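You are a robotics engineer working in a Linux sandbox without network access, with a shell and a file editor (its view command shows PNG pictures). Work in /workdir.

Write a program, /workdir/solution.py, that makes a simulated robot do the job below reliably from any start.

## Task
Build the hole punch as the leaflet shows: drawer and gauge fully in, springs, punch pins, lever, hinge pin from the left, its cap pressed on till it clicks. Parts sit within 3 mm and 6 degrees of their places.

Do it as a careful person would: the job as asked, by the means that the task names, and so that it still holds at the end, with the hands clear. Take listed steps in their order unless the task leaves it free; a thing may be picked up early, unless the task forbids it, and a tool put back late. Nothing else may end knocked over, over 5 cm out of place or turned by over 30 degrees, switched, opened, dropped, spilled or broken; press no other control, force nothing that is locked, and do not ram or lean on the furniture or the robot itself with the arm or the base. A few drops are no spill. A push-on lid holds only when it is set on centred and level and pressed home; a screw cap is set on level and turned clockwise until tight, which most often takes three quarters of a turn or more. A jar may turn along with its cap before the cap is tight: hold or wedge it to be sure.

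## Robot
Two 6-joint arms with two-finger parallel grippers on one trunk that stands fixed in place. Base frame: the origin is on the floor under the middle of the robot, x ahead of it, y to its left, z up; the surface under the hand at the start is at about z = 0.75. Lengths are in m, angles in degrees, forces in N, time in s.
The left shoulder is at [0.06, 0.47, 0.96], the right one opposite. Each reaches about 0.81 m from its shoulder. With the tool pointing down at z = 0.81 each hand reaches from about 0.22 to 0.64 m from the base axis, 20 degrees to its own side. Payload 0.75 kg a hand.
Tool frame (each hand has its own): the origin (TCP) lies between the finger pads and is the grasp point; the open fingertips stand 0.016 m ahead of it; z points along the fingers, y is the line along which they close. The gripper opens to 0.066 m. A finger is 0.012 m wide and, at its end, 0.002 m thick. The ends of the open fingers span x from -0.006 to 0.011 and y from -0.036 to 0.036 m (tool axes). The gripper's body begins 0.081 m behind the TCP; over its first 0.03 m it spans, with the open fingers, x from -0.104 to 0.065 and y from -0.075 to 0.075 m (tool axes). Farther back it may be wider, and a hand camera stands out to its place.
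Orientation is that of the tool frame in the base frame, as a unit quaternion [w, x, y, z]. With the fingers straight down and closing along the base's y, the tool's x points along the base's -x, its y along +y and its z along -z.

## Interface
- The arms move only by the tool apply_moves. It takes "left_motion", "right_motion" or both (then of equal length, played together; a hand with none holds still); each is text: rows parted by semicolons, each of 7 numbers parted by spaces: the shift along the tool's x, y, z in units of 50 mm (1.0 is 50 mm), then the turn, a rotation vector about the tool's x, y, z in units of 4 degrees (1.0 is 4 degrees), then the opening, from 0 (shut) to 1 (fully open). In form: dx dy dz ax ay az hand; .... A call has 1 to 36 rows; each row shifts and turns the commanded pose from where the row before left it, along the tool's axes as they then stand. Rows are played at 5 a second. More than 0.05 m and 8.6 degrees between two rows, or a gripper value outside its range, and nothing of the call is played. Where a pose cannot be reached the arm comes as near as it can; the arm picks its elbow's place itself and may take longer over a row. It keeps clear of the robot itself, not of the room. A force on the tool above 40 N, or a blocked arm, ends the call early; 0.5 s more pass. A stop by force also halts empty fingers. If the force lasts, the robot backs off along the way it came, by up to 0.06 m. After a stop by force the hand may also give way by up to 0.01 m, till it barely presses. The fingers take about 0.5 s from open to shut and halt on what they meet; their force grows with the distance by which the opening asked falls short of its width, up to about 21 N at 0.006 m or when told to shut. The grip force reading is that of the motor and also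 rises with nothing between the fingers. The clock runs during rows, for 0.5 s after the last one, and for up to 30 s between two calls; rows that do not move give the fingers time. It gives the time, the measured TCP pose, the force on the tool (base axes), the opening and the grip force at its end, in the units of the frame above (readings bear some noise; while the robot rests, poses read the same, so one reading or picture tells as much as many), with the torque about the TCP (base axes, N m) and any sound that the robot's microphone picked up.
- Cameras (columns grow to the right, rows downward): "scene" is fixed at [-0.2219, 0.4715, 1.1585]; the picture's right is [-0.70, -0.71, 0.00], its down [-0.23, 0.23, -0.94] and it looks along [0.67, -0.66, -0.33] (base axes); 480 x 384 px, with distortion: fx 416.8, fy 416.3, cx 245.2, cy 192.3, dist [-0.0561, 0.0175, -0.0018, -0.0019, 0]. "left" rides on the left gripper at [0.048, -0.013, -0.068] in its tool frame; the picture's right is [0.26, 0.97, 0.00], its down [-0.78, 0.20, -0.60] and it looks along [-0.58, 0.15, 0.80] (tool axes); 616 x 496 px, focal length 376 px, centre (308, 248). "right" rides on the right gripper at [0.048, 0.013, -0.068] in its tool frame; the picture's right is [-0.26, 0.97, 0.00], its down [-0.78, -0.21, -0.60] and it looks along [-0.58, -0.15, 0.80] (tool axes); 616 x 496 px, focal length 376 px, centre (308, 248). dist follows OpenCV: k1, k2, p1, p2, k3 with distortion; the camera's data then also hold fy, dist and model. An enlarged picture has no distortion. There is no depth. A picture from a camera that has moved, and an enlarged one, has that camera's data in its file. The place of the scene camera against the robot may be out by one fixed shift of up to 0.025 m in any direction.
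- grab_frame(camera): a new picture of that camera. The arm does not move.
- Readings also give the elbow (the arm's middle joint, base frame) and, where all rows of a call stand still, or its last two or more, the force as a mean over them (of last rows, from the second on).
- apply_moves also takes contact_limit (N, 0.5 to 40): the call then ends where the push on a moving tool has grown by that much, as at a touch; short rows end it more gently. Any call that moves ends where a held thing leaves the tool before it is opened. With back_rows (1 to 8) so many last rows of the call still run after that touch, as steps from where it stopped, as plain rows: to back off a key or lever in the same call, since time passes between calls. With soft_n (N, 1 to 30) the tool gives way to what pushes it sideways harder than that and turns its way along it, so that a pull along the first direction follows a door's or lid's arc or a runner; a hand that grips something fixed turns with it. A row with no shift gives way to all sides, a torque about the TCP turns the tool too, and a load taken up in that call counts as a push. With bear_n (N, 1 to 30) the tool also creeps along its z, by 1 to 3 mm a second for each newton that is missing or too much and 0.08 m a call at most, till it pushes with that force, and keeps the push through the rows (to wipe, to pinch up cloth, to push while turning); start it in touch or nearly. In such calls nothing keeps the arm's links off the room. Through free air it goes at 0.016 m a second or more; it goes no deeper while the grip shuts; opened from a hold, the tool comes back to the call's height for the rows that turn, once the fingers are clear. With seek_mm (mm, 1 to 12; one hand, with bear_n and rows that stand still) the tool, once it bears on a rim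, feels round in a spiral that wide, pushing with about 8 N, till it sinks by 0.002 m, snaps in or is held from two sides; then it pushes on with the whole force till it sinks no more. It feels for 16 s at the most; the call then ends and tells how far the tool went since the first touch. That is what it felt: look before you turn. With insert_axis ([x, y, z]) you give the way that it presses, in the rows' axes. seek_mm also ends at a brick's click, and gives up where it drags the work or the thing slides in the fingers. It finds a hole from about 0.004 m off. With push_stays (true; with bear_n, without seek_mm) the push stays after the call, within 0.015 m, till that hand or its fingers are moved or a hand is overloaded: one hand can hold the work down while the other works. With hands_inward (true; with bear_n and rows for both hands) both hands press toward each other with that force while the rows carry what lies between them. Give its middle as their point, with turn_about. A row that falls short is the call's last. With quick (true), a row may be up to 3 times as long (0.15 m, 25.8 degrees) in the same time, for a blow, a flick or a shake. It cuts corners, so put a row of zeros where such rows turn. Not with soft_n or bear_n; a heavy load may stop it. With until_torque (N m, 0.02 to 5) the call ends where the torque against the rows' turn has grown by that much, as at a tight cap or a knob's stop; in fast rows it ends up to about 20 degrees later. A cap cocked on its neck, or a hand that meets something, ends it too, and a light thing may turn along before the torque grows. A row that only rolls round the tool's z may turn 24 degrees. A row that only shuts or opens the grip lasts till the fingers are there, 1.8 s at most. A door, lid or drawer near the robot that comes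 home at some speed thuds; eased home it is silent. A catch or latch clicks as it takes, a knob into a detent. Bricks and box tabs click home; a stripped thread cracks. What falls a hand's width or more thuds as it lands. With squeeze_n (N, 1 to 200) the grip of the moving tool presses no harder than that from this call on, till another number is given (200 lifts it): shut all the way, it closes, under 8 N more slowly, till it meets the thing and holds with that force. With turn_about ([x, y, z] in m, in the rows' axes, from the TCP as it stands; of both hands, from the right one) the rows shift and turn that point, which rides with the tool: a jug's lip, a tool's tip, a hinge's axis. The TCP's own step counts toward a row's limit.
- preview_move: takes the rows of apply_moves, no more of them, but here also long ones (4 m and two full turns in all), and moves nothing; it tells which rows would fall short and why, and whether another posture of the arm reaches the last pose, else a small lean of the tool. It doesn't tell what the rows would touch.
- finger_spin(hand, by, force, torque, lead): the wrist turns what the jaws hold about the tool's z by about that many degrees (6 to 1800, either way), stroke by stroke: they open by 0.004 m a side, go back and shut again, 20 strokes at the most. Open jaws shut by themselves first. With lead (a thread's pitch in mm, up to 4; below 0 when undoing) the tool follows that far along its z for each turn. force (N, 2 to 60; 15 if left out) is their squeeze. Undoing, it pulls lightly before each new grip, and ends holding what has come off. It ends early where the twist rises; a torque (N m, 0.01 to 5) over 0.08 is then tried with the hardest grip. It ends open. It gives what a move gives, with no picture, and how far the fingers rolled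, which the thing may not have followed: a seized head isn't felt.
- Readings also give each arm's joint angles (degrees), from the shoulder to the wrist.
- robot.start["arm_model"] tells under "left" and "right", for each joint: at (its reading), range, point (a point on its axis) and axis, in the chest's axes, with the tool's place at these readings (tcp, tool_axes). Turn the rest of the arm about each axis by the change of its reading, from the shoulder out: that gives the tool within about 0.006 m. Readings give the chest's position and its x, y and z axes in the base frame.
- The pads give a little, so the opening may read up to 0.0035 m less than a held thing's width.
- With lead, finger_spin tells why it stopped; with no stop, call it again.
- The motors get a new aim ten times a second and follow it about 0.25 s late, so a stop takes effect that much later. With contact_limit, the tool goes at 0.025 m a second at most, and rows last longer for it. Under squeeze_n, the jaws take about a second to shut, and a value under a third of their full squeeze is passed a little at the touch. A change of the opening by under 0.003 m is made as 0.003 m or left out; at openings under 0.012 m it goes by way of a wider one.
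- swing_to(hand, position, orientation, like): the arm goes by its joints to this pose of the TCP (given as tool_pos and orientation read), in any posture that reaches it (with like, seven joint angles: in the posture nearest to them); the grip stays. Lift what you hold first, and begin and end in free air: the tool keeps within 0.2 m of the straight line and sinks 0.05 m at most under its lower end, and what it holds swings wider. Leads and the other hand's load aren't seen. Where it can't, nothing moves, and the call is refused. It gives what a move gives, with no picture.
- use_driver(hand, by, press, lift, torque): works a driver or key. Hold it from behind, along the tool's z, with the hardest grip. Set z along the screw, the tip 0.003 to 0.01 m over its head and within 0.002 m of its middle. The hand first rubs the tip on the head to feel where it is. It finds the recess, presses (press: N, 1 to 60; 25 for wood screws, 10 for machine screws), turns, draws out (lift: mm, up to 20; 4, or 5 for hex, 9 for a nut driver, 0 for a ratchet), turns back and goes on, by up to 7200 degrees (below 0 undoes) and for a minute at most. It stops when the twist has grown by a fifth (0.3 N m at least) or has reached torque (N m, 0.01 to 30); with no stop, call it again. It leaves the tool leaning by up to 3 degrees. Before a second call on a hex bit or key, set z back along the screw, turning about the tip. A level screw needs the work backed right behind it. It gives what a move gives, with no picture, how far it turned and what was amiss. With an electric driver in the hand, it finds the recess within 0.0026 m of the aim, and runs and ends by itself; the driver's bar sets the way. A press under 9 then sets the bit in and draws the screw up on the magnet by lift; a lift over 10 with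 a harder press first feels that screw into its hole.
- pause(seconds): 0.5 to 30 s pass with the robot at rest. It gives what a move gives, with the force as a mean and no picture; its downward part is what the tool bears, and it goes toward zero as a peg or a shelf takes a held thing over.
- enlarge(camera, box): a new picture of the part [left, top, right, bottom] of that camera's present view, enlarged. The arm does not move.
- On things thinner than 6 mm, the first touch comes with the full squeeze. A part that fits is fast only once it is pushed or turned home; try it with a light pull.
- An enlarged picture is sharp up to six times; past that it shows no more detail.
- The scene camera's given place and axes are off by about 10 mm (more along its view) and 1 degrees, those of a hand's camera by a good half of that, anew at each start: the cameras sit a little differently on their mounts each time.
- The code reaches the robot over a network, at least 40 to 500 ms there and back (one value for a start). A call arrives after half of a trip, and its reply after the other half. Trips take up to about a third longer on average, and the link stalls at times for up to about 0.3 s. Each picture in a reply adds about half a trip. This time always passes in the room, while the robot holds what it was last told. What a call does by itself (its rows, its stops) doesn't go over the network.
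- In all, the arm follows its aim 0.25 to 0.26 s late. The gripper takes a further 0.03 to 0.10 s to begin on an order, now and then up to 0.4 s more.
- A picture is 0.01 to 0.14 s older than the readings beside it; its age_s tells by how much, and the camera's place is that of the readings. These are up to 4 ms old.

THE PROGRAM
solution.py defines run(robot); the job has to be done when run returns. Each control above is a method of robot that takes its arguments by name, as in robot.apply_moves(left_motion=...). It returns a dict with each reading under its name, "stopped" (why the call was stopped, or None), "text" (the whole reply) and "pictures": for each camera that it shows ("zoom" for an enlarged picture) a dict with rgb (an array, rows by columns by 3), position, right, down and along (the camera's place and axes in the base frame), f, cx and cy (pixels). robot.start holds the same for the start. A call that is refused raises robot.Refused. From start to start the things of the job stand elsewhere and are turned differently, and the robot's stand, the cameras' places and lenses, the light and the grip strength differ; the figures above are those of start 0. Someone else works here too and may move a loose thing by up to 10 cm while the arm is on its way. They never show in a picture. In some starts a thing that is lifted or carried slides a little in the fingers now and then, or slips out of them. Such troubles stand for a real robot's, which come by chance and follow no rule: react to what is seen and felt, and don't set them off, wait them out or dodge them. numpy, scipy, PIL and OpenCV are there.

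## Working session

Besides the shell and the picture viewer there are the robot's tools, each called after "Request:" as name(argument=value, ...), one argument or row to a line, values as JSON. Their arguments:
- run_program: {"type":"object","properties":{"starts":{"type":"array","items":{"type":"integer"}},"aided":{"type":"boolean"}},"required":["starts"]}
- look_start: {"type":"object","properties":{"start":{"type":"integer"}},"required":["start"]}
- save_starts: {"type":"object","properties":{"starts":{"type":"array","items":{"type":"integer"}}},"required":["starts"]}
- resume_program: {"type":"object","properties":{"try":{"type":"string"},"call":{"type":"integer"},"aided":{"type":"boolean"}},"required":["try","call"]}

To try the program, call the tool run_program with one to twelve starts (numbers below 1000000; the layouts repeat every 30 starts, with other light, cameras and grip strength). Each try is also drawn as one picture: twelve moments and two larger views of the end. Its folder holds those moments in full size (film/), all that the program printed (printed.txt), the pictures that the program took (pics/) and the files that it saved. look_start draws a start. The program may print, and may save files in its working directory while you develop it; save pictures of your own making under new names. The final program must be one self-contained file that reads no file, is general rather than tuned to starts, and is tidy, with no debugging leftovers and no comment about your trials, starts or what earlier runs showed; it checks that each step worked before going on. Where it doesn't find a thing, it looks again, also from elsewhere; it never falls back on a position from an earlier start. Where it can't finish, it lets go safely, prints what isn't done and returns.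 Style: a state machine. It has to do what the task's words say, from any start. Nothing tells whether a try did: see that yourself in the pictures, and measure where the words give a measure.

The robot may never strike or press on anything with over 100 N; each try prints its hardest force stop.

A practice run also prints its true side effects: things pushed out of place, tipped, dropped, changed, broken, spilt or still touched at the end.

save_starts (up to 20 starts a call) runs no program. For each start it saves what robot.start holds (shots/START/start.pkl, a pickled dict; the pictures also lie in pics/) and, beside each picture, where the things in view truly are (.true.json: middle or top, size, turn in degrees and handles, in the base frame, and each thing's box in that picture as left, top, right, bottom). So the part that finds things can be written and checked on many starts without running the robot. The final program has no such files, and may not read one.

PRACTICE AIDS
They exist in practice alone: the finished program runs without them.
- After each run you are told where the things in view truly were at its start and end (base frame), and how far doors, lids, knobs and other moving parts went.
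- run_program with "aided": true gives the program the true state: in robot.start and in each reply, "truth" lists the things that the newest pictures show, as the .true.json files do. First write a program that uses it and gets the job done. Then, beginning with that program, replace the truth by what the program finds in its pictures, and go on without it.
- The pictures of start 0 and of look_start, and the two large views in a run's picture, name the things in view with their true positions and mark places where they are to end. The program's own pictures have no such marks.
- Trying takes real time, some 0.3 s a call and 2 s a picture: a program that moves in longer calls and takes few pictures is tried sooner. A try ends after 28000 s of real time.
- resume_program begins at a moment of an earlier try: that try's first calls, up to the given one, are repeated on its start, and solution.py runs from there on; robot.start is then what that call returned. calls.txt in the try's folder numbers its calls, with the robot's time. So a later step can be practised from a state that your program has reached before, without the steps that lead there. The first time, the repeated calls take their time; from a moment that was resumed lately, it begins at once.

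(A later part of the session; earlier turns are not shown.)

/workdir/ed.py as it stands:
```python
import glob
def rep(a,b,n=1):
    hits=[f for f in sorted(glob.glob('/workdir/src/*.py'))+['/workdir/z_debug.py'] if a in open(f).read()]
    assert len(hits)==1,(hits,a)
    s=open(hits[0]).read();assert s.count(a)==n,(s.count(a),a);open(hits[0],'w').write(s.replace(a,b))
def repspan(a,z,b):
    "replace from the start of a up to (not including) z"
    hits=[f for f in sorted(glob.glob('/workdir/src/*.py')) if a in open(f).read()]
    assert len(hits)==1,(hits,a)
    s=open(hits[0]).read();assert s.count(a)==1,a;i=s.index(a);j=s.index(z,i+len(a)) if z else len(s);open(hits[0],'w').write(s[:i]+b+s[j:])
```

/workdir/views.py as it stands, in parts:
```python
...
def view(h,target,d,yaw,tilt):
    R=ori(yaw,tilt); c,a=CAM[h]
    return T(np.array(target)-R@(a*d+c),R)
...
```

View /workdir/pics/a.png

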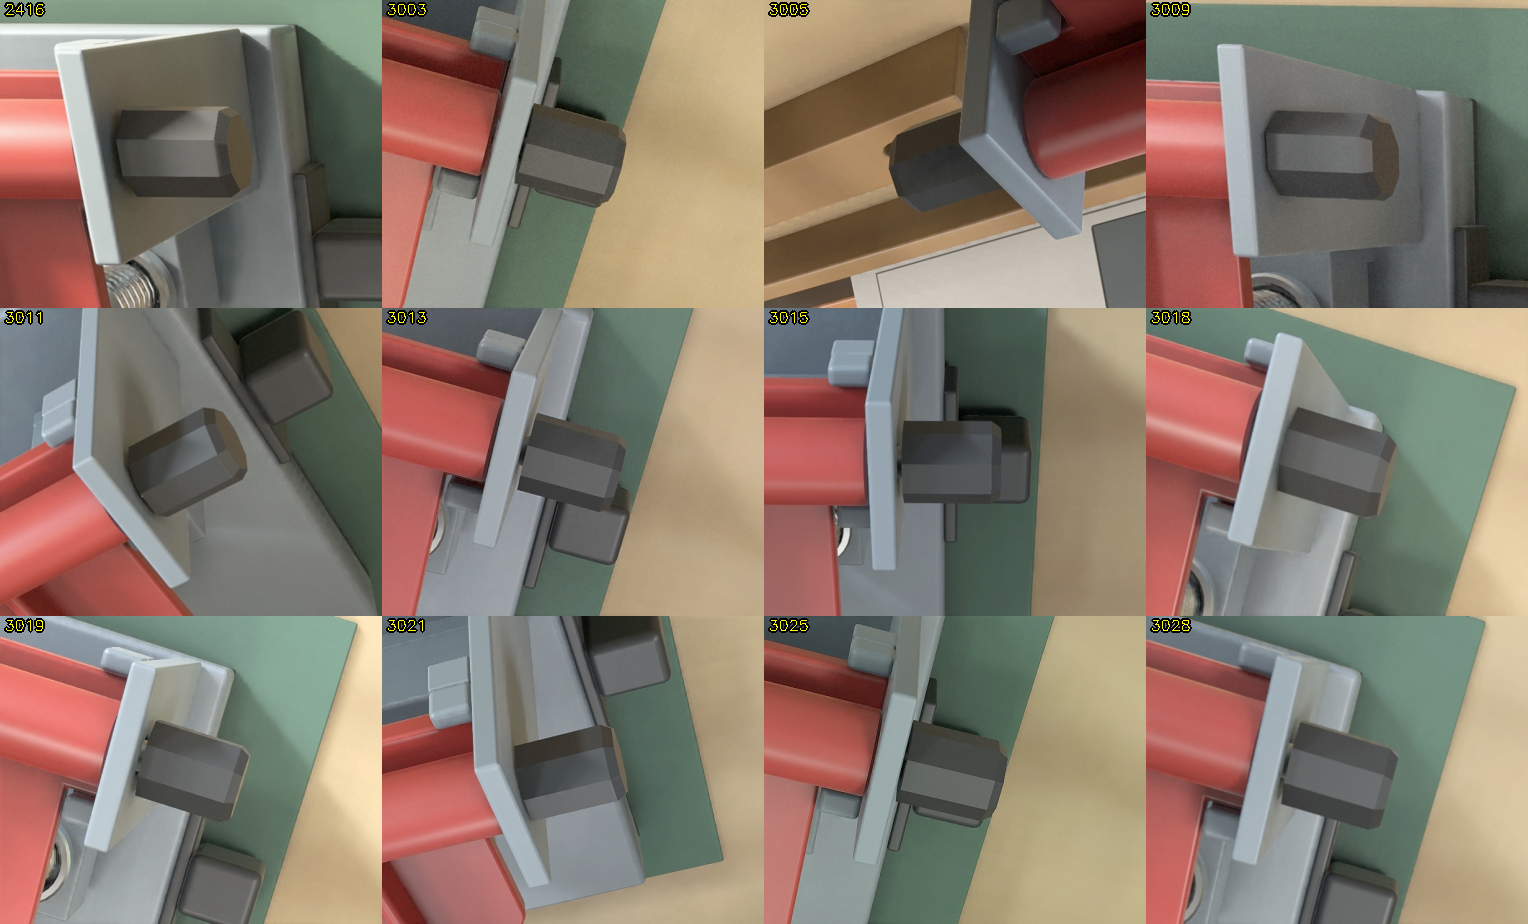

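```bash
cd /workdir; ls; cat mk.sh; wc -l src/*; grep -n "class Fitting" -A150 src/l_handling.py | head -230
```

```text
an10.py
an11.py
an12.py
an13.py
an14.py
an15.py
an16.py
an2.py
an3.py
an4.py
an5.py
an6.py
an7.py
an8.py
an9.py
ba0.py
base.pkl
cams0.pkl
cams6.pkl
dev.py
e1.py
e10.py
e11.py
e12.py
e13.py
e14.py
e15.py
e16.py
e17.py
e18.py
e19.py
e2.py
e20.py
e21.py
e22.py
e23.py
e24.py
e25.py
e26.py
e3.py
e4.py
e5.py
e6.py
e7.py
e8.py
e9.py
ed.py
f1.py
f10.py
f2.py
f3.py
f4.py
f5.py
f6.py
f7.py
f8.py
f9.py
fit1.pkl
fit2.pkl
fit3.pkl
fit4.pkl
flip1.py
flip1.txt
g1.py
h1.py
h10.py
h1a.txt
h1b.txt
h2.py
h3.py
h3a.txt
h3b.txt
h4.py
h5.py
h6.py
h7.py
h8.py
h9.py
hp1.py
k1.py
k1a.txt
k2.py
k3.py
lever.pkl
lib0.py
lib1.py
lint.py
looks.py
mk.sh
mont.py
o.sh
p1.py
p2.py
p3.py
p4.py
p4a.txt
p4a2.txt
p4b.txt
p5.py
p5a.txt
p6.py
p7.py
p8.py
p8a.txt
p8b.txt
p9.py
pics
pm.py
pm2.py
q1.py
r1.py
r2.py
r3.py
r4.py
r5.py
r6.py
refit.py
res.sh
runs
s1.py
s2.py
s2a.txt
s2b.txt
s3.py
shots
show.py
slide1.py
slide2.py
solution.py
src
src_036
src_038
src_039
src_040
src_042
src_043
src_045
src_046
src_049
src_old
start0
t1.py
t2.py
t_a.py
t_job.py
t_second.py
t_survey.py
tab.py
tab.txt
tab2.py
tries1.py
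v1.py
v2.py
v3.py
v4.py
v5.py
v6.py
v7.py
views.py
x1.py
x2.py
x3.py
x4.py
z_debug.py
#!/bin/bash
cd /workdir; if [ -z "$1" ]; then cat src/[a-y]_*.py | grep -v "#DBG" > solution.py; else cat src/[a-y]_*.py "$@" > solution.py; fi; python3 -c "exec(open('/workdir/solution.py').read())"
   121 src/a_geometry.py
   153 src/b_shape.py
   244 src/c_models.py
   267 src/d_vision.py
    68 src/e_kinematics.py
    99 src/f_belief.py
   171 src/g_arm.py
   240 src/h_scene.py
   183 src/i_routes.py
   192 src/j_finder.py
   136 src/k_plans.py
   428 src/l_handling.py
   232 src/m_job.py
  2534 total
169:class Fitting(Guide):
170-    """Leads a held part into its seat while the other hand's camera watches."""
171-
172-    def __init__(self, handler, name):
173-        super().__init__(handler, name, handler.plans[name], SEATS[name].tip)
174-        self.start = self.seat.mouths[0] + STAND_OFF
175-        self.watcher, self.base, self.guided = None, None, False
176-        self.stray = np.zeros(2)
177-
178-    def held(self):
179-        return self.belief.local[self.name] @ inverse(self.plan.place_spin)
180-
181-    def threshold(self):
182-        """The point of the part that is at the first opening, or its tip as long as that is outside."""
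183-        return self.point - self.seat.way @ self.seat.pose[:3, :3] * max(0, self.seat.mouths[0] - self.error()[0])
184-
185-    def focus(self, place, point, length=0.02):
186-        """Some points of the part round one point of it, were the part at that place."""
187-        points = self.scene.shapes[self.name].feelers
188-        points = points[np.abs((points - point) @ self.seat.pose[:3, :3].T @ self.seat.way) < length]
189-        points = points[np.abs(points - point)[:, 0] < 0.03]
190-        return apply(place, points[::len(points) // 30 + 1])
191-
192-    def look(self, wide=False):
193-        """Measures part and base with the watching camera and the own one."""
194-        if self.handler.has_dropped(self.hand):
195-            raise Trouble(f"the {self.name} has left the fingers")
196-        scene, views, before = self.scene, [], self.belief.local[self.name]
197-        for hand in filter(None, (self.watcher, self.hand)):
198-            blind = hand == self.hand and self.seat.kind is HINGE_PIN
199-            if wide or blind:
200-                views.append(scene.look(hand, [self.name]))
201-            if not blind:
202-                views.append(scene.look(hand, [self.name], self.focus(self.belief.world(self.name), self.threshold()), 0.024))
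203-        shift, angle = size_of(difference(before @ pose(self.point), self.belief.local[self.name] @ pose(self.point)))
204-        if shift > 2.5 or angle > 6 or any(view.fits[self.name].count > 40 and not view.fits[self.name].taken for view in views):
205-            self.reconcile(views, self.belief.world(self.hand) @ before)
206-        for name in ("base", self.name):
207-            fits = [view.fits[name] for view in views if view.fits[name].count > 60]
208-            if fits and not any(fit.taken for fit in fits):
209-                raise Trouble(f"the {name} is not as it should be")
210-        if self.base is not None and size_of(difference(self.base, self.belief.world("base")))[0] > 7:
211-            raise Trouble(f"the {self.name} pushes the base along")
212-        self.note_guided()
213-
214-    def reconcile(self, views, expected):
215-        """One camera can misjudge the part, above all its distance, so that the other misses it. Both together tell."""
216-        place = self.belief.world(self.name)
217-        sight = unit(place[:3, 3] - views[-1].camera[:3, 3])
218-        places = [expected] + [moved(place, sight * distance * MM) for distance in (-5, -2.5, 0, 2.5, 5)]
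219-        self.scene.prefers(views, self.name, places, spread(1.5, 3, inverse(self.belief.local[self.name]) @ pose(Grip.PINCH)))
220-
221-    def note_guided(self):
222-        """Where the part runs through its opening, it is in line."""
223-        if not self.guided or self.error()[0] > self.seat.mouths[0] - 0.002:
224-            return
225-        point, place, base = self.threshold(), self.belief.world(self.name), self.belief.world("base")
226-        away = apply(inverse(base) @ place, point) - apply(self.seat.pose, point)
227-        if np.linalg.norm(self.sideways @ away) > 0.0035:
228-            raise Trouble(f"the {self.name} has missed its opening")
229-        errors = spread(0.4 + 50 * np.abs(self.seat.way), 50, pose(point, (inverse(place) @ base)[:3, :3]))
230-        self.belief.assume(self.name, "base", moved(place, -base[:3, :3] @ (self.sideways @ away @ self.sideways)), errors)
231-
232-    def check_base(self, hand):
233-        fit = self.scene.look(hand).fits["base"]
234-        if fit.count > 60 and not fit.taken:
235-            raise Trouble("the base is not where it was")
236-
237-    def approach(self):
238-        """Brings the part over the base, posts the watching camera and lowers the part before its seat."""
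239-        router, watcher = self.handler.router, other(self.hand)
240-        height = max(0.02, 0.09 - apply(self.seat.short(self.start), self.point)[2])
241-        router.travel(self.hand, router.above(self.hand, self.tool(self.start), height))
242-        self.check_base(self.hand)
243-        base, before = self.belief.world("base"), self.seat.mouths[0] + 0.004
244-        poses = [self.tool(short) for short in (before, self.start, self.seat.let_go)]
245-        points = np.vstack([self.focus(base @ moved(self.seat.short(before), 0.004 * side), self.point, 0.01)
246-                            for side in (*self.sideways, *-self.sideways)])[::3]
247-        sight = points.mean(0) - (poses[0] @ self.belief.local[f"{self.hand} camera"])[:3, 3]
248-        if router.watch(watcher, points, base[:3, :3] @ self.seat.way, poses, [self.name], sight):
249-            self.watcher = watcher
250-            self.check_base(watcher)
251-        router.travel(self.hand, self.tool(self.start))
252-        self.belief.loosen(self.name, spread([0.5, 0.1, 0.5], [0.2, 1.5, 0.2], inverse(self.belief.local[self.name]) @ pose(Grip.PINCH)))
253-        self.look(wide=True)
254-        self.base = self.belief.world("base")
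255-
256-    def line_up(self, short):
257-        for stage in np.arange(self.error()[0] - 0.018, short + 0.015, -0.025):
258-            self.slide_to(stage)
259-            self.look()
260-        for _ in range(3):
261-            self.slide_to(short, free=short > self.seat.mouths[0])
262-            self.look()
263-            along, aside = self.error()
264-            if np.linalg.norm(aside) < 1.8 * MM and abs(along - short) < 2.5 * MM:
265-                return
266-        if np.linalg.norm(aside) > 6 * MM or abs(along - short) > 6 * MM:
267-            raise Trouble(f"the {self.name} does not come into line")
268-
269-    def peck(self, back, goal, offset):
270-        """Draws back to one distance from the seat and goes straight on to another."""
271-        shorts = [*np.linspace(self.error()[0], back, 3)[1:], back, *np.linspace(back, goal, int(abs(back - goal) / 0.0016) + 2)[1:]]
272-        path = self.belief.joints_for(self.hand, np.array([self.tool(short, offset) for short in shorts]))
273-        checked(self.mover.play({self.hand: self.arm.sliding_aims(path)[0]}))
274-
275-    def run_up(self, back, near, spot):
276-        """Friction makes a stroke stray. Strokes that end just before the opening show by how much."""
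277-        for _ in range(4):
278-            self.peck(back, near, spot - self.stray)
279-            short, aside = self.error()
280-            self.stray += 0.6 * np.clip(aside - spot, -4 * MM, 4 * MM)
281-            if np.linalg.norm(aside - spot) < 0.8 * MM or short < near - 0.004:
282-                return
283-
284-    def go_on(self, goal):
285-        """Carries a stroke on, with the joints still leaning on their friction."""
286-        short, aside = self.error()
287-        shorts = [*np.linspace(short, goal, 5), goal, goal, goal]
288-        path = self.belief.joints_for(self.hand, np.array([self.tool(short, aside) for short in shorts]))
289-        checked(self.mover.play({self.hand: self.arm.aim + path[1:] - path[0]}))
290-        self.may_have_nudged(0.3)
291-
292-    def pass_mouth(self, mouth):
293-        """Tries a hole, in a widening spiral, until the part is seen to have gone in."""
294-        back = min([mouth + 0.006] + [earlier - 0.003 for earlier in self.seat.mouths if earlier > mouth])
295-        goal = max(mouth - 0.0045, self.seat.let_go)
296-        inside = (mouth + goal) / 2
297-        for count in range(14):
298-            spot = 0.65 * MM * np.sqrt(count) * np.array([np.cos(2.4 * count), np.sin(2.4 * count)])
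299-            askew = size_of(difference(self.belief.world(self.hand), self.tool(back)))[1] > 4
300-            if askew or self.error()[0] > back + 0.003 or (count and not self.guided):
301-                self.line_up(back)
302-            if self.guided:
303-                self.peck(min(back, self.error()[0] + 0.003 * (count > 0)), goal, spot)
304-                self.may_have_nudged(0.3)
305-            else:
306-                self.run_up(back, mouth + 0.002, spot)
307-                self.go_on(goal)
308-            if inside - 0.0005 < self.error()[0] < mouth - 0.001:
309-                self.go_on(self.error()[0] - 0.003)
310-            self.look()
311-            if self.error()[0] < inside:
312-                self.guided = self.seat.push is not None
313-                self.note_guided()
314-                return
315-        raise Trouble(f"the {self.name} does not go in")
316-
317-    def feel_rim(self):
318-        """A touch beside a shallow opening tells how deep the part hangs in the fingers."""
319-        mouth, belief = self.seat.mouths[0], self.belief
```

```bash
cd /workdir; cat src/h_scene.py; sed -n 1,168p src/l_handling.py
```

```text
# ---------------------------------------------------------------- the things on the board, and looking at them

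def other(hand):
    return HANDS[hand == "left"]


def lying_doubt(place, shift_mm, yaw_deg, lift_mm=0.3, tip_deg=0.4):
    """Covariance of the pose of a thing that rests on something level."""
    return spread([shift_mm, shift_mm, lift_mm], [tip_deg, tip_deg, yaw_deg], pose(rotation=place[:3, :3].T))


class Scene:
    """The things whose places are known, the room they take, and the pictures that keep them up to date."""
    MODEL_ERROR, SIZE_ERROR = spread(0.12, 0.12), 0.25 * MM

    def __init__(self, robot):
        self.robot, self.belief = robot, Belief()
        self.mover = Mover(robot, self.belief)
        self.arms = self.mover.arms
        self.shapes, self.lost_at = {None: BOARD}, collections.defaultdict(list)
        self.lenses = {hand: View(robot.start["pictures"][hand]) for hand in HANDS}
        stand = inverse(pose([0.37, -0.04, 0.762]))
        self.belief.put("stand", None, stand, spread([70, 100, 6], [0.3, 0.3, 4], inverse(stand)))
        for hand, arm in self.arms.items():
            self.belief.put_arm(hand, arm.shoulder, arm.joints, arm.mount)

    def enter(self, name, shape, place, covariance):
        self.shapes[name] = shape
        self.belief.put(name, None, place, covariance)

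    def forget(self, name):
        if name in self.shapes:
            self.lost_at[name].append(apply(self.belief.world(name), self.shapes.pop(name).middle))

    def swap(self, a, b):
        """Lets two parts that are alike change names."""
        for table in (self.belief.local, self.belief.parent, self.belief.slot):
            table[a], table[b] = table[b], table[a]

    def held_by(self, hand):
        return next((name for name in self.shapes if name and self.belief.parent[name] == hand), None)

    def hand_shape(self, hand, gap=None):
        return make_fingers(round((self.arms[hand].gap if gap is None else gap) / MM), True)

    def free_hands(self):
        return [hand for hand in HANDS if not self.held_by(hand)]

    def showing(self, name):
        """Some points on a part where it is not inside another thing."""
        points = apply(self.belief.world(name), self.shapes[name].feelers)
        outside = np.all([shape.distance(apply(inverse(place), points)) > 0.5 * MM for shape, place in self.things([None, name])], 0)
        if self.belief.parent[name] == "base":
            local = apply(inverse(self.belief.world("base")), points)
            outside &= np.abs(local[:, 1]) > 0.057 if SEATS[name].push else True
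        points = points[outside] if outside.any() else points
        return points[::len(points) // 60 + 1]

    def faces(self, hand, points):
        """Whether a hand's camera has the points in its picture, and near enough."""
        local = apply(inverse(self.belief.world(f"{hand} camera")), points.mean(0))
        return 0.03 < local[2] < 0.4 and self.lenses[hand].within(self.lenses[hand].project(local))

    def things(self, but=()):
        return [(shape, self.belief.world(name)) for name, shape in self.shapes.items() if name not in but]

    def furniture(self):
        """The leaflet's stand, the table and the platform that the robot stands on."""
        return [(LEAFLET, np.eye(4)), (TABLE, np.eye(4)), (PLATFORM, self.belief.world("stand"))]

    def picture(self, hand, points=None, margin=0.012):
        """A picture from a hand's camera; enlarged on the points, if there are any."""
        camera, arm = f"{hand} camera", self.arms[hand]
        if points is None:
            picture = self.mover.listen(self.robot.grab_frame(camera=hand))["pictures"][hand]
        else:
            picture = self.mover.listen(self.robot.enlarge(camera=hand, box=self._box(hand, points, margin)))["pictures"]["zoom"]
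        arm.read_camera(picture)
        self.belief.read_joints(hand, arm.joints)
        view = View(picture, self.belief.world(camera))
        view.hand, view.wide = hand, points is None
        return view

    def _box(self, hand, points, margin):
        lens = self.lenses[hand]
        local = apply(inverse(self.belief.world(f"{hand} camera")), np.atleast_2d(points))
        pixels, full = lens.project(local), lens.size
        need = np.ptp(pixels, axis=0) + 2 * margin * lens.f / max(local[:, 2].min(), 0.05)
        size = full * np.clip((need / full).max(), 1 / 5, 0.98)
        corner = np.clip((pixels.min(0) + pixels.max(0) - size) / 2, 0, full - size)
        return [int(round(number)) for number in np.r_[corner, corner + size]]

    def shows(self, hand, cameras, points):
        """How well each camera pose shows each point, past the open fingers."""
        view = self.lenses[hand]
        view.camera, view.hands = self.belief.local[f"{hand} camera"], [(make_fingers(66), np.eye(4), 0)]
        free = cv2.erode(1 - Evidence.cover(view), np.ones((41, 41), np.uint8), borderValue=0)
        local = np.einsum("kni,kij->knj", points - cameras[:, None, :3, 3], cameras[:, :3, :3])
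        column, row = np.moveaxis(np.clip(view.project(local), 0, view.size - 1).astype(int), -1, 0)
        return free[row, column] * np.clip((0.5 - np.linalg.norm(local, axis=2)) / 0.2, 0, 1)

    def stage(self, view):
        """Gives a new view the present poses of its camera and of the hands."""
        view.camera = self.belief.world(f"{view.hand} camera")
        view.hands = []
        for hand in HANDS:
            gap = self.arms[hand].gap + 0.002 * (self.held_by(hand) is not None)
            view.hands.append((make_fingers(round(gap / MM, 1), hand != view.hand), self.belief.world(hand), 0.7 * MM))

    def screen(self, view, but):
        solids = self.things(but) + [(PLATFORM, self.belief.world("stand"))]
        view.screens = view.hands + [(shape, place, 0.0) for shape, place in solids]

    def _surprise(self, view, name):
        """Which pose may be much farther off than thought, by how much, and where to start looking for it."""
        place = self.belief.world(name)
        if name is None:
            return view.hand, spread(4, 1.2), []
        if self.belief.parent[name] in HANDS:
            pinch = inverse(self.belief.local[name]) @ pose(Grip.PINCH)
            step = 8 * DEG if view.wide else np.clip(0.005 / np.linalg.norm(SEATS[name].tip - pinch[:3, 3]), 2 * DEG, 8 * DEG)
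            swings = [place @ pinch @ pose(rotation=turn(Y * k * step)) @ inverse(pinch) for k in (1, -1, 2, -2, 3, -3, 4, -4)]
            slides = [moved(place, -Z * distance * MM) for distance in (4, 8)]
            return name, spread([3, 0.4, 3], [0.7, 8, 0.7], pinch), swings + slides
        if self.belief.parent[name] == "base":
            middle = pose(apply(inverse(place), self.showing(name).mean(0)))
            return name, spread(3.5, 6, middle), [moved(place, 0.006 * way) for way in (X, -X, Y, -Y, Z)]
        shifts = [moved(place, 0.008 * np.array([np.cos(angle), np.sin(angle), 0])) for angle in np.arange(6) * 60 * DEG]
        return name, lying_doubt(place, 5, 5, *((0.01, 0.01) if name == "base" else (1.5, 4))), shifts

    def _model_error(self, view, name):
        """A part's size is known too roughly to tell its distance well; the hinge pin's bare shaft does not tell it at all."""
        if name not in SEATS:
            return self.MODEL_ERROR
        shape, place = self.shapes[name], self.belief.world(name)
        middle, share = shape.middle, self.SIZE_ERROR / min(2 * shape.radius, 0.04)
        if shape is HINGE_PIN.shape and not view.within(view.pixels(place[:3, 3])):
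            shown = Edges(view, shape, place)
            middle, share = shown.points.mean(0) if shown.count else middle, 0.08
        sight = np.r_[apply(inverse(place), view.camera[:3, 3]) - middle, 0, 0, 0]
        return self.MODEL_ERROR + np.outer(sight, sight) * share ** 2

    def measure(self, view, name):
        """Fits a thing in a new view and, if enough of its edges are there, takes that into the belief."""
        belief, camera = self.belief, f"{view.hand} camera"
        self.stage(view)
        self.screen(view, [name])
        sights, guess = [(view, self.shapes[name])], belief.world(name)
        error = self._model_error(view, name)
        prior = belief.doubt(name, camera) + error
        fit = fit_shape(sights, guess, prior)
        if fit.support < 0.8 and fit.count > 25 and (name or view.wide):
            link, looser, starts = self._surprise(view, name)
            belief.loosen(link, looser)
            wide_prior = belief.doubt(name, camera) + error
            rival = fit_shape(sights, guess, wide_prior)
            for start in starts if max(fit.support, rival.support) < 0.62 and fit.count > 80 else []:
                rival = max(rival, fit_shape(sights, guess, wide_prior, start, wide_prior / 4), key=lambda it: it.support * (it.count > 60))
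            if rival.support > max(fit.support + 0.07 + 12 / fit.count, 0.5) and rival.count > 0.7 * fit.count:
                fit, prior = rival, wide_prior
            else:
                belief.loosen(link, -looser)
        fit.taken = fit.support > 0.4 and fit.count > 15
        if fit.taken:
            belief.correct(name, camera, fit.pose, fit.covariance, prior)
            self.stage(view)
        return fit

    def prefers(self, views, name, places, doubt):
        """Takes one of some other poses for a part if the views together speak clearly for it."""
        for view in views:
            self.screen(view, [name])
        sights, parent = [(view, self.shapes[name]) for view in views], self.belief.parent[name]
        old = fit_shape(sights, self.belief.world(name), spread(1.5, 2, pose(self.shapes[name].middle)))
        new = max((fit_shape(sights, place, doubt) for place in places), key=lambda fit: fit.support * (fit.count > 0.6 * old.count))
        if new.support < max(old.support + 0.05, 0.43):
            return False
        self.belief.put(name, parent, inverse(self.belief.world(parent)) @ new.pose, new.covariance + spread(0.7, 1.5))
        return True

    def look(self, hand, names=(), points=None, margin=0.012):
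        """Takes a picture and measures the board, the punch's base and the named things in it."""
        view = self.picture(hand, points, margin)
        view.fits = {name: self.measure(view, name) for name in dict.fromkeys((None, "base", *names)) if name in self.shapes}
        return view

    def find_board(self, hand):
        """Searches a picture for the board with the base on it."""
        view, camera = self.picture(hand), f"{hand} camera"
        self.stage(view)
        view.screens = view.hands
        shape = Shape().add(BOARD).add(BASE).finish(1.0)
        core = Shape().box((-75, 75), (-85, 85), (0, 1)).add(BASE).finish(1.0)
        prior = self.belief.doubt(None, camera) + self.MODEL_ERROR
        region = [(-span, span) for span in np.minimum(2.5 * np.sqrt(np.diag(prior)[:2]), 0.2)]
        starts = search([Evidence(view, [], 4)], core, turned_round([np.eye(4)], range(-15, 16, 5)), region, 4 * MM)
        fits = [fit_shape([(view, core)], np.eye(4), prior, start, spread(6, 3)) for start in starts]
        fit = max(fits, key=lambda fit: fit.support * min(fit.count, 300))
        fit = fit_shape([(view, shape)], np.eye(4), prior, fit.pose, fit.covariance * 9)
        if fit.support < 0.35 or fit.count < 100:
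            return False
        self.belief.correct(None, camera, fit.pose, fit.covariance, prior)
        if "base" not in self.shapes:
            self.enter("base", BASE, np.eye(4), lying_doubt(np.eye(4), 1.5, 1.0, 0.1, 0.05))
        return True

    def find_fingers(self, hand):
        """Finds how the camera sits on its hand, from the fingers at several openings."""
        sights = []
        for opening in (0.02, 0.04, FULL_GAP):
            self.mover.set_opening(hand, opening)
            sights.append((self.picture(hand), make_fingers(round(self.arms[hand].gap / MM, 1))))
        camera = f"{hand} camera"
        for view, _ in sights:
            view.camera = self.belief.world(camera)
        guess, prior = self.belief.world(hand), self.belief.doubt(hand, camera) + spread(0.1, 0.1)
        fit = fit_fingers(sights, guess, prior)
        if fit.support > 0.5:
            self.belief.correct(hand, camera, fit.pose, fit.covariance, prior)
        return fit.support > 0.5

    def clearance(self, hand, tool, gap=None, load=None, but=(), within=0.03):
        """Least distance of a hand, and of a load given as shape and pose in the tool, from everything else."""
        bodies = [(self.hand_shape(hand, gap), tool)] + ([(load[0], tool @ load[1])] if load else [])
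        things = self.things((*but, self.held_by(hand) or "")) + self.furniture()
        gaps = [shape.gap_to(body, inverse(place) @ where, within) for shape, place in things for body, where in bodies]
        return min(gaps)

    def arm_clearance(self, hand, joints, other_joints=None):
        """Least distance from the other arm, were this one to stand at these joint angles."""
        other_joints = self.arms[other(hand)].joints if other_joints is None else other_joints
        limbs = []
        for name, angles in ((hand, joints), (other(hand), other_joints)):
            elbow, wrist, tool = chain(angles)
            limbs.append(apply(self.arms[name].shoulder, np.vstack([np.linspace(elbow, wrist, 7), apply(tool, [[0, 0, -0.15]])])))
        links = np.linalg.norm(limbs[0][:, None] - limbs[1], axis=2).min() - 0.11
        relative = inverse(self.belief.tool_at(hand, joints)) @ self.belief.tool_at(other(hand), other_joints)
        return min(links, self.hand_shape(hand).gap_to(self.hand_shape(other(hand)), relative, 0.05))


# ---------------------------------------------------------------- taking parts and putting them down

def checked(reason):
    if reason:
        raise Trouble(f"the robot stopped: {reason}")


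class Handler:
    """Looks at single parts, takes them and lets them go."""

    def __init__(self, scene, router):
        self.scene, self.belief, self.mover, self.router = scene, scene.belief, scene.mover, router
        self.plans = {}

    def inspect(self, hand, name, wide=True):
        """Looks at a part, whole and enlarged. Gives the enlarged view."""
        if wide:
            self.scene.look(hand, [name])
        view = self.scene.look(hand, [name], self.scene.showing(name))
        view.clear = view.fits[name].taken and view.fits[name].support > 0.47
        return view

    def examine(self, name):
        """Measures a part on the base, from better viewpoints if need be. Gives whether it was seen."""
        belief, seat, points = self.belief, SEATS[name], self.scene.showing(name)
        way, middle = belief.world("base")[:3, :3] @ seat.way, points.mean(0)
        hands = sorted(self.scene.free_hands(), key=lambda hand: np.linalg.norm(belief.world(hand)[:3, 3] - middle))
        belief.loosen(name, spread(1.5, 3, pose(apply(inverse(belief.world(name)), middle))))
        views = [self.inspect(hand, name) for hand in hands if self.scene.faces(hand, points)]
        for hand in hands:
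            along, sights = way @ belief.world(name)[:3, :3], [middle - view.camera[:3, 3] for view in views if view.clear]
            if len(sights) >= (1 if seat.push else 2) and along @ belief.doubt(name, "base")[:3, :3] @ along < (0.45 * MM) ** 2:
                break
            if other(hand) in hands:
                self.router.park(other(hand))
            if self.router.watch(hand, points, way, [belief.world(other(hand))], [name], None if seat.push else next(iter(sights), None)):
                views.append(self.inspect(hand, name))
        return (seat.kind is SPRING and self._has_tipped(name, views)) or any(view.clear for view in views)

    def _has_tipped(self, name, views):
        """A spring can lie aslant on the rim of its cup, which one view alone may not show."""
        foot = self.belief.world("base") @ SEATS[name].short(0.003)
        tips = [turn(Z * yaw * DEG) @ turn(X * tip * DEG) for tip in (25, 50) for yaw in range(0, 360, 45)]
        doubt = spread(2, 10, pose(SPRING.centre))
        return self.scene.prefers(views, name, [foot @ pose(rotation=tip) for tip in tips], doubt)

    def _confirm(self, hand, name, wide):
        view = self.inspect(hand, name, wide)
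        if not view.clear:
            self.scene.forget(name)
            raise Trouble(f"the {name} is not where it was")
        return view

    def _check_direction(self, view, name):
        """Of a part's two ends the plainer one always fits well, so the edges found are weighed against those missed."""
        kind, place = SEATS[name].kind, self.belief.world(name)
        if kind.end_for_end is None:
            return
        self.scene.screen(view, [name])
        kept, turned = (fit_shape([(view, kind.shape)], guess, lying_doubt(guess, 1.5, 2)) for guess in (place, place @ kind.end_for_end))
        if turned.count * (turned.support - 0.43) > kept.count * (kept.support - 0.43) + 3:
            self.belief.put(name, None, turned.pose, turned.covariance + spread(0.7, 1.5))
            raise Trouble(f"the {name} lies the other way round")

    def pick(self, name, plan):
        hand, belief, arm = plan.hand, self.belief, self.scene.arms[plan.hand]

        def grasp(height=0.0):
            return moved(belief.world(name) @ plan.pick_spin @ plan.hold, Z * height)

        wide_open = min(FULL_GAP, plan.opening + 0.03)
        roomy = self.scene.clearance(hand, grasp(0.018), wide_open) > 0.004
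        self.router.travel(hand, grasp(HOVER), wide_open if roomy else plan.opening)
        belief.loosen(name, lying_doubt(belief.world(name), 1, 1.5))
        self._check_direction(self._confirm(hand, name, True), name)
        checked(self.mover.glide(hand, grasp(0.018)))
        self._confirm(hand, name, False)
        checked(self.mover.glide(hand, grasp(0.014), opening=plan.opening))
        checked(self.mover.glide(hand, grasp(), 0.15))
        checked(self.mover.settle(hand, grasp(), 1.5))
        checked(self.mover.set_opening(hand, plan.grip.width - 0.003, 6))
        checked(self.mover.set_opening(hand, 0))
        if not -0.0045 < arm.gap - plan.grip.width < 0.003:
            self.mover.set_opening(hand, plan.opening, 3)
            self.scene.forget(name)
            raise Trouble(f"the fingers did not get the {name}")
        self._take_along(name, plan)
        checked(self.router.draw_out(hand))
        checked(self.mover.glide(hand, moved(belief.world(hand), Z * 0.028), 0.15))
        self.inspect(hand, name, wide=False)
        if self.has_dropped(hand):
            raise Trouble(f"the {name} did not come along")

    def _take_along(self, name, plan):
        """The fingers have centred and squared the part; it now rides with the hand."""
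        belief, unspin = self.belief, lever_of(inverse(plan.pick_spin))
        local = inverse(belief.world(plan.hand)) @ belief.world(name) @ plan.pick_spin
        point = apply(local, plan.grip.point)
        local = moved(turned_about(local, point, turn_onto(local[:3, :3] @ plan.grip.closing, Y)), -Y * point[1])
        doubt = unspin @ belief.doubt(name, plan.hand) @ unspin.T
        belief.put(name, plan.hand, local, doubt + spread([0.5, 0.3, 0.4], [1, 1.5, 1], inverse(local) @ pose(Grip.PINCH)))
        self.plans[name] = plan

    def has_dropped(self, hand):
        name = self.scene.held_by(hand)
        return name is not None and self.scene.arms[hand].gap < max(self.plans[name].grip.width - 0.0045, 0.002)

    def let_go(self, name, parent):
        """Opens a little and lifts the hand clear."""
        plan = self.plans[name]
        self.belief.attach(name, parent)
        self.belief.loosen(name, spread(0.7, 1.5))
        self.mover.set_opening(plan.hand, plan.release, 5)
        self.mover.glide(plan.hand, moved(self.belief.world(plan.hand), Z * 0.03), 0.15)

    def put_down(self, name, spot):
        plan = self.plans[name]

        def tool(height):
            return moved(spot, Z * height) @ plan.place_spin @ inverse(self.belief.local[name])

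        self.router.travel(plan.hand, tool(0.025))
        self.inspect(plan.hand, name)
        checked(self.mover.glide(plan.hand, tool(0.001), 0.15, free=False))
        self.let_go(name, None)
        self.belief.put(name, None, spot, lying_doubt(spot, 3, 4, 0.5, 1))


# ---------------------------------------------------------------- fitting, pushing and pressing

class Guide:
    """Moves a hand along the way into a part's seat; point is what has to be in line, in the part's frame."""

    def __init__(self, handler, name, plan, point):
        self.handler, self.scene, self.belief, self.mover = handler, handler.scene, handler.belief, handler.mover
        self.name, self.seat, self.plan, self.hand, self.point = name, SEATS[name], plan, plan.hand, point
        self.arm = self.scene.arms[plan.hand]
        self.sideways = np.array([X, np.cross(self.seat.way, X)])

    def held(self):
        """The part's pose in the tool's frame."""
        return inverse(self.plan.place_spin @ self.plan.hold)

    def tool(self, short, offset=(0, 0)):
        """The tool's pose that has the part so far short of its seat."""
        return self.belief.world("base") @ moved(self.seat.short(short), np.dot(offset, self.sideways)) @ inverse(self.held())

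    def error(self):
        """How far the tool has the part short of its seat, and how far to the side of its way."""
        part = inverse(self.belief.world("base")) @ self.belief.world(self.hand) @ self.held()
        away = apply(part, self.point) - apply(self.seat.pose, self.point)
        return -away @ self.seat.way, self.sideways @ away

    def may_have_nudged(self, shift_mm):
        self.belief.loosen("base", lying_doubt(self.belief.world("base"), shift_mm, 0.75 * shift_mm, 0.01, 0.01))

    def slide_to(self, short, pace=0.1, free=False):
        checked(self.mover.glide(self.hand, self.tool(short), pace, free=free))
        self.may_have_nudged(0.7)

    def back_out(self, short):
        """Draws straight back to that distance, if the hand is on the way in."""
        along, aside = self.error()
        if along < short and np.linalg.norm(aside) < 0.03:
            way = self.belief.world("base")[:3, :3] @ self.seat.way
            self.mover.glide(self.hand, moved(self.belief.world(self.hand), way * (along - short)), 0.2, free=False)
```

```bash
cd /workdir; sed -n 316,430p src/l_handling.py; cat src/m_job.py
```

```text
    def feel_rim(self):
        """A touch beside a shallow opening tells how deep the part hangs in the fingers."""
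        mouth, belief = self.seat.mouths[0], self.belief
        closing = self.sideways @ (inverse(belief.world("base")) @ belief.world(self.hand))[:3, 1]
        inward = -np.sign(closing @ self.sideways @ self.seat.pose[:3, 3]) or 1
        self.line_up(mouth + 0.008)
        self.run_up(mouth + 0.007, mouth + 0.003, 0.004 * inward * closing)
        self.go_on(mouth - 0.0035)
        self.look()
        short, aside = self.error()
        if np.linalg.norm(aside) > 0.0023:
            place = belief.world(self.name)
            sight = np.r_[unit(apply(inverse(place), belief.world(f"{self.hand} camera")[:3, 3]) - self.point), 0, 0, 0]
            belief.loosen(self.name, np.outer(sight, sight) * (2 * MM) ** 2)
            belief.assume(self.name, "base", moved(place, self.seat.way * (short - mouth)), spread([50, 50, 0.25], 50))
        self.line_up(mouth + 0.005)

    def lead_in(self):
        """Takes the part through each opening on its way, and on to where it can be let go."""
        if self.seat.kind is SPRING:
            self.feel_rim()
        for mouth in self.seat.mouths:
            self.pass_mouth(mouth)
        for beyond in (0, 0.001, 0.002):
            if self.error()[0] > self.seat.let_go + 0.0012:
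                self.slide_to(self.seat.let_go - beyond)
                self.look()
        if self.error()[0] > self.seat.let_go + 0.004:
            raise Trouble(f"the {self.name} sticks")

    def withdraw(self):
        if self.scene.held_by(self.hand) == self.name and not self.handler.has_dropped(self.hand):
            self.back_out(self.start)


class Pushing(Guide):
    """Pushes a part along its way with the shut fingertips."""

    def __init__(self, handler, name, plan):
        super().__init__(handler, name, plan, plan.grip.point)
        self.force, self.drift = 0.0, np.zeros(2)

    def come_behind(self):
        start = self.seat.misfit(self.belief.local[self.name], self.point)[0] + STAND_OFF
        self.handler.router.travel(self.hand, self.tool(start), 0.0)
        self.look()
        checked(self.mover.settle(self.hand, self.tool(start - 0.006), 1.5, Grip.NAIL))

    def look(self):
        fit = self.scene.look(self.hand).fits["base"]
        if fit.count > 60 and not fit.taken:
            raise Trouble("the base is not where it was")

    def note_part(self):
        """The part has gone along with the fingertips."""
        spin = pose(rotation=self.seat.spin_of(self.belief.local[self.name]))
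        place = self.seat.short(max(self.error()[0], 0)) @ spin
        self.belief.put(self.name, "base", place, spread(0.3 + 1.2 * np.abs(self.seat.way), 0.5, pose(rotation=place[:3, :3].T)))

    def push_home(self, beyond):
        """Pushes in stages, as long as the base stays put, and leans on at the end as if to go beyond."""
        self.come_behind()
        base = self.belief.world("base")
        for short in (*np.arange(self.error()[0] - 0.035, 0.008, -0.03), -beyond):
            self.slide_to(short, 0.15)
            self.note_part()
            self.look()
            if size_of(difference(base, self.belief.world("base")))[0] > 6:
                break
        self.note_part()

    def aims_toward(self, force):
        """Aims that keep the fingertips in line and raise their push to so many newtons."""
        short, aside = self.error()
        self.drift = np.clip(self.drift + 0.6 * (aside - np.clip(aside, -MM, MM)), -6 * MM, 6 * MM) * (force > 0)
        tool = self.tool(short, -self.drift)
        joints = self.belief.joints_for(self.hand, tool)
        way = tool[:3, :3].T @ self.belief.world("base")[:3, :3] @ self.seat.way
        lead = (lever_of(pose(-Grip.NAIL)) @ joint_twists(joints))[:3].T @ way / STIFFNESS
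        goal = self.arm.resting_aim(joints) + lead * force
        rows = 3 + int(abs(force - self.force) / 3)
        self.force = force
        return np.vstack([np.linspace(self.arm.aim, goal, rows + 1)[1:], goal, goal, goal, goal - lead * min(force, 1.5)])

    def feel_give(self):
        """Under load the hand is not where the motors have it; its camera tells where it is."""
        self.belief.loosen(self.hand, spread(1.2, 0.4))
        self.may_have_nudged(0.5)
        self.look()

    def withdraw(self):
        self.back_out(self.error()[0] + STAND_OFF)


def squeeze(mover, sides):
    """Lets two hands push toward each other, harder step by step, up to a click or the full force. False if one slid off."""
    def push(force):
        checked(mover.play({side.hand: side.aims_toward(force) for side in sides}))

    try:
        for force in np.arange(2, 25, 2):
            push(force)
            for side in [] if mover.clicked else sides:
                side.feel_give()
            if mover.clicked or min(np.linalg.norm(side.arm.force) for side in sides) > 32:
                break
            if any(np.linalg.norm(side.error()[1]) > 0.005 for side in sides):
                return False
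    finally:
        push(0)
    return True

# ---------------------------------------------------------------- the job

TWINS = {"left spring": "right spring", "left pin": "right pin"}
SURVEYS = {"right": (RIGHT_SIDE, ("hinge pin", "drawer", "cap", "right pin", "left pin")),
           "left": (LEFT_SIDE, ("lever", "gauge", "right spring", "left spring"))}
MOST_SETBACKS, MOST_RELAYS = 8, 12


class Job:
    """The state machine. Each state is a method that does one step and gives the name of the next state.

    survey -> choose -> locate | relay | set_down -> choose
                     -> pick -> insert -> check -> push | press -> check -> choose ... -> finish
    Any trouble leads to recover, and too much of it to give_up.
    """

    def __init__(self, robot):
        self.scene = Scene(robot)
        self.belief, self.mover = self.scene.belief, self.scene.mover
        self.router, self.planner = Router(self.scene), Planner(self.scene)
        self.finder, self.handler = Finder(self.scene, self.router), Handler(self.scene, self.router)
        self.state, self.name, self.plan = "survey", None, None
        self.done, self.guides = set(), []
        self.setbacks, self.pushes, self.relays = collections.Counter(), collections.Counter(), collections.Counter()
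        self.surveyed = self.reviewed = False

    def run(self):
        while self.state != "end":
            self.step()
        missing = [name for name in SEATS if name not in self.done]
        print("Not done: " + ", ".join(missing) if missing else "The hole punch is built.")
        if "cap" in self.done and not self.mover.clicked:
            print("The cap is in its place and was pressed hard, but no click was heard.")

    def step(self):
        try:
            self.state = getattr(self, self.state)()
        except (Trouble, self.scene.robot.Refused, ValueError) as trouble:
            print(f"Trouble in {self.state}: {trouble}")
            self.state = {"give_up": "finish", "finish": "end"}.get(self.state, "recover")

    def load(self):
        return self.scene.held_by("left") or self.scene.held_by("right")

    def survey(self):
        """Finds how the cameras sit, and where the board and the parts are."""
        for hand in HANDS:
            self.mover.anchor(hand)
        for hand in HANDS:
            self.router.park(hand)
        for hand, (region, names) in SURVEYS.items():
            self.finder.calibrate(hand)
            views = self.finder.survey(region)
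            for name in names:
                if name not in self.scene.shapes and not self.finder.find(name, SEATS[name].kind, views, region, 0.5):
                    views = self.finder.survey(region, 2, views, 0)
                    self.finder.find(name, SEATS[name].kind, views, region, 0.3)
            self.router.park(hand)
        self.surveyed = True
        return "choose"

    def choose(self):
        """Takes up the first step of the leaflet that is not done, and decides how to go about it."""
        if len(self.done) == len(SEATS) and not self.reviewed:
            self.done, self.reviewed = self.done - {"drawer", "gauge"}, True
        self.name = name = next((name for name in SEATS if name not in self.done), None)
        if name is None:
            return "finish"
        if name in self.scene.shapes and self.belief.parent[name] == "base":
            return "check"
        if self.load():
            return "insert" if self.load() == name else "set_down"
        if name not in self.scene.shapes:
            return "locate"
        twin = TWINS.get(name, "")
        if twin in self.scene.shapes and self.belief.parent[twin] is None and self.belief.world(twin)[1, 3] > self.belief.world(name)[1, 3]:
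            self.scene.swap(name, twin)
        self.plan = next(iter(self.planner.to_seat(name, self.belief.world(name))), None)
        return "pick" if self.plan else "relay"

    def locate(self):
        self.finder.find_again(self.name, SEATS[self.name].kind)
        return "choose"

    def relay(self):
        """Lays the part down where, and how, a hand can take it to its seat."""
        self.relays[self.name] += 1
        found = self.planner.stopover(self.name) if self.relays[self.name] <= MOST_RELAYS else None
        if found is None:
            self.scene.forget(self.name)
            raise Trouble(f"there is no way to take the {self.name}")
        spot, self.plan = found
        self.handler.pick(self.name, self.plan)
        self.handler.put_down(self.name, spot)
        return "choose"

    def set_down(self):
        name = self.load()
        self.handler.put_down(name, self.planner.resting_spot(name, self.handler.plans[name]))
        return "choose"

    def pick(self):
        self.handler.pick(self.name, self.plan)
        return "insert"

    def insert(self):
        fitting = Fitting(self.handler, self.name)
        self.guides = [fitting]
        fitting.approach()
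        if self.name == "cap":
            self.hang_cap(fitting)
        else:
            fitting.lead_in()
        self.handler.let_go(self.name, "base")
        return "check"

    def hang_cap(self, fitting):
        """Slips the cap on the hinge pin, which the other hand keeps from sliding out."""
        self.mover.clicked, self.pushes["cap"], fitting.watcher = False, 0, None
        backing = self.pushing("hinge pin", [other(fitting.hand)])
        backing.push_home(0.003)
        fitting.lead_in()
        backing.look()
        if backing.error()[0] > 0.003:
            backing.note_part()
            raise Trouble("the cap has pushed the hinge pin out")

    def pushing(self, name, hands=HANDS):
        plan = self.planner.to_push(name, hands)
        if plan is None:
            raise Trouble(f"there is no way to push the {name}")
        self.guides.append(Pushing(self.handler, name, plan))
        return self.guides[-1]

    def check(self):
        """Looks at the part on the base and tells what is still to do with it."""
        name, seat = self.name, SEATS[self.name]
        self.guides = []
        if not self.handler.examine(name):
            self.belief.put(name, "base", seat.pose, spread(1, 2))
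            if not self.handler.examine(name):
                self.scene.forget(name)
                raise Trouble(f"the {name} is not on the base")
        short, aside, tilt = seat.misfit(self.belief.local[name], seat.mark)
        in_line = aside < 0.01 and tilt < 20 if seat.push else aside < 0.003 and tilt < 6
        if in_line and -0.004 < short < seat.slack and (name != "cap" or self.cap_is_fast()):
            self.done.add(name)
            return "choose"
        if in_line and seat.push and short < seat.mouths[-1] - 0.002:
            return "set_down" if self.load() else "press" if name == "cap" else "push"
        self.belief.attach(name, None)
        raise Trouble(f"the {name} sits wrongly")

    def push(self):
        self.pushes[self.name] += 1
        if self.pushes[self.name] > 4:
            raise Trouble(f"the {self.name} does not go home")
        pushing = self.pushing(self.name)
        pushing.push_home(0.001 + 0.004 * self.pushes[self.name])
        pushing.withdraw()
        return "check"

    def press(self):
        """Presses the cap on against the hinge pin's head."""
        sides = [self.pushing("hinge pin", ["left"]), self.pushing("cap", ["right"])]
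        for side in sides:
            side.push_home(0.001)
        had_clicked, self.mover.clicked = self.mover.clicked, False
        self.pushes["cap"] += squeeze(self.mover, sides)
        self.mover.clicked = self.mover.clicked or had_clicked
        for side in reversed(sides):
            side.note_part()
            side.withdraw()
        if not self.cap_is_fast():
            raise Trouble("the cap has not clicked")
        return "check"

    def cap_is_fast(self):
        """A click can go unheard; three presses harder than any push fit needs stand in for it."""
        return self.mover.clicked or self.pushes["cap"] >= 3

    def note_drop(self, hand):
        """A part that has left the fingers on its way in may be in its seat; any other has to be looked for."""
        name = self.scene.held_by(hand)
        if self.handler.has_dropped(hand):
            self.belief.attach(name, "base")
            short, aside, _ = SEATS[name].misfit(self.belief.local[name], SEATS[name].tip)
            if short > SEATS[name].mouths[0] + 0.02 or aside > 0.005:
                self.scene.forget(name)

    def clear_away(self):
        """Backs the hands out of the work, notes what they have dropped and parks the empty ones."""
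        guides, self.guides = self.guides, []
        for guide in guides:
            guide.withdraw()
        for hand in HANDS:
            self.note_drop(hand)
            self.router.lift(hand)
            self.note_drop(hand)
        for hand in self.scene.free_hands():
            self.router.park(hand)

    def recover(self):
        """Takes stock after trouble. Every other time the part is laid down and taken afresh."""
        self.setbacks[self.name] += 1
        if self.setbacks[self.name] > MOST_SETBACKS:
            return "give_up"
        if not self.surveyed:
            return "survey"
        if self.guides:
            self.done -= set(SEATS[self.name].rests_on)
        self.clear_away()
        self.finder.confirm_base()
        return "set_down" if self.load() and self.setbacks[self.name] % 2 == 0 else "choose"

    def give_up(self):
        self.clear_away()
        if self.load():
            self.set_down()
        return "finish"

    def finish(self):
        for hand in HANDS:
            if self.scene.held_by(hand):
                self.handler.let_go(self.scene.held_by(hand), None)
            self.router.lift(hand)
            self.router.park(hand)
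        return "end"


def run(robot):
    Job(robot).run()
```

```bash
cd /workdir; cat > fix1.py <<'EOF'
from ed import *
rep("""            fits = [view.fits[name] for view in views if view.fits[name].count > 60]
""", """            fits = [fit for fit in (view.fits[name] for view in views) if fit.count > 60 or (fit.taken and fit.support > 0.7)]
""")
EOF
python3 fix1.py; ./mk.sh; grep -n "fit.taken and fit.support > 0.7" solution.py; grep -c "DBG" solution.py; awk 'length>140' solution.py | wc -l; wc -l solution.py; grep -n "open(\|pickle\|truth\|np.load\|imwrite\|\.save(" solution.py; cp -r src src_051
```

```text
2079:            fits = [fit for fit in (view.fits[name] for view in views) if fit.count > 60 or (fit.taken and fit.support > 0.7)]
0
0
2532 solution.py
```

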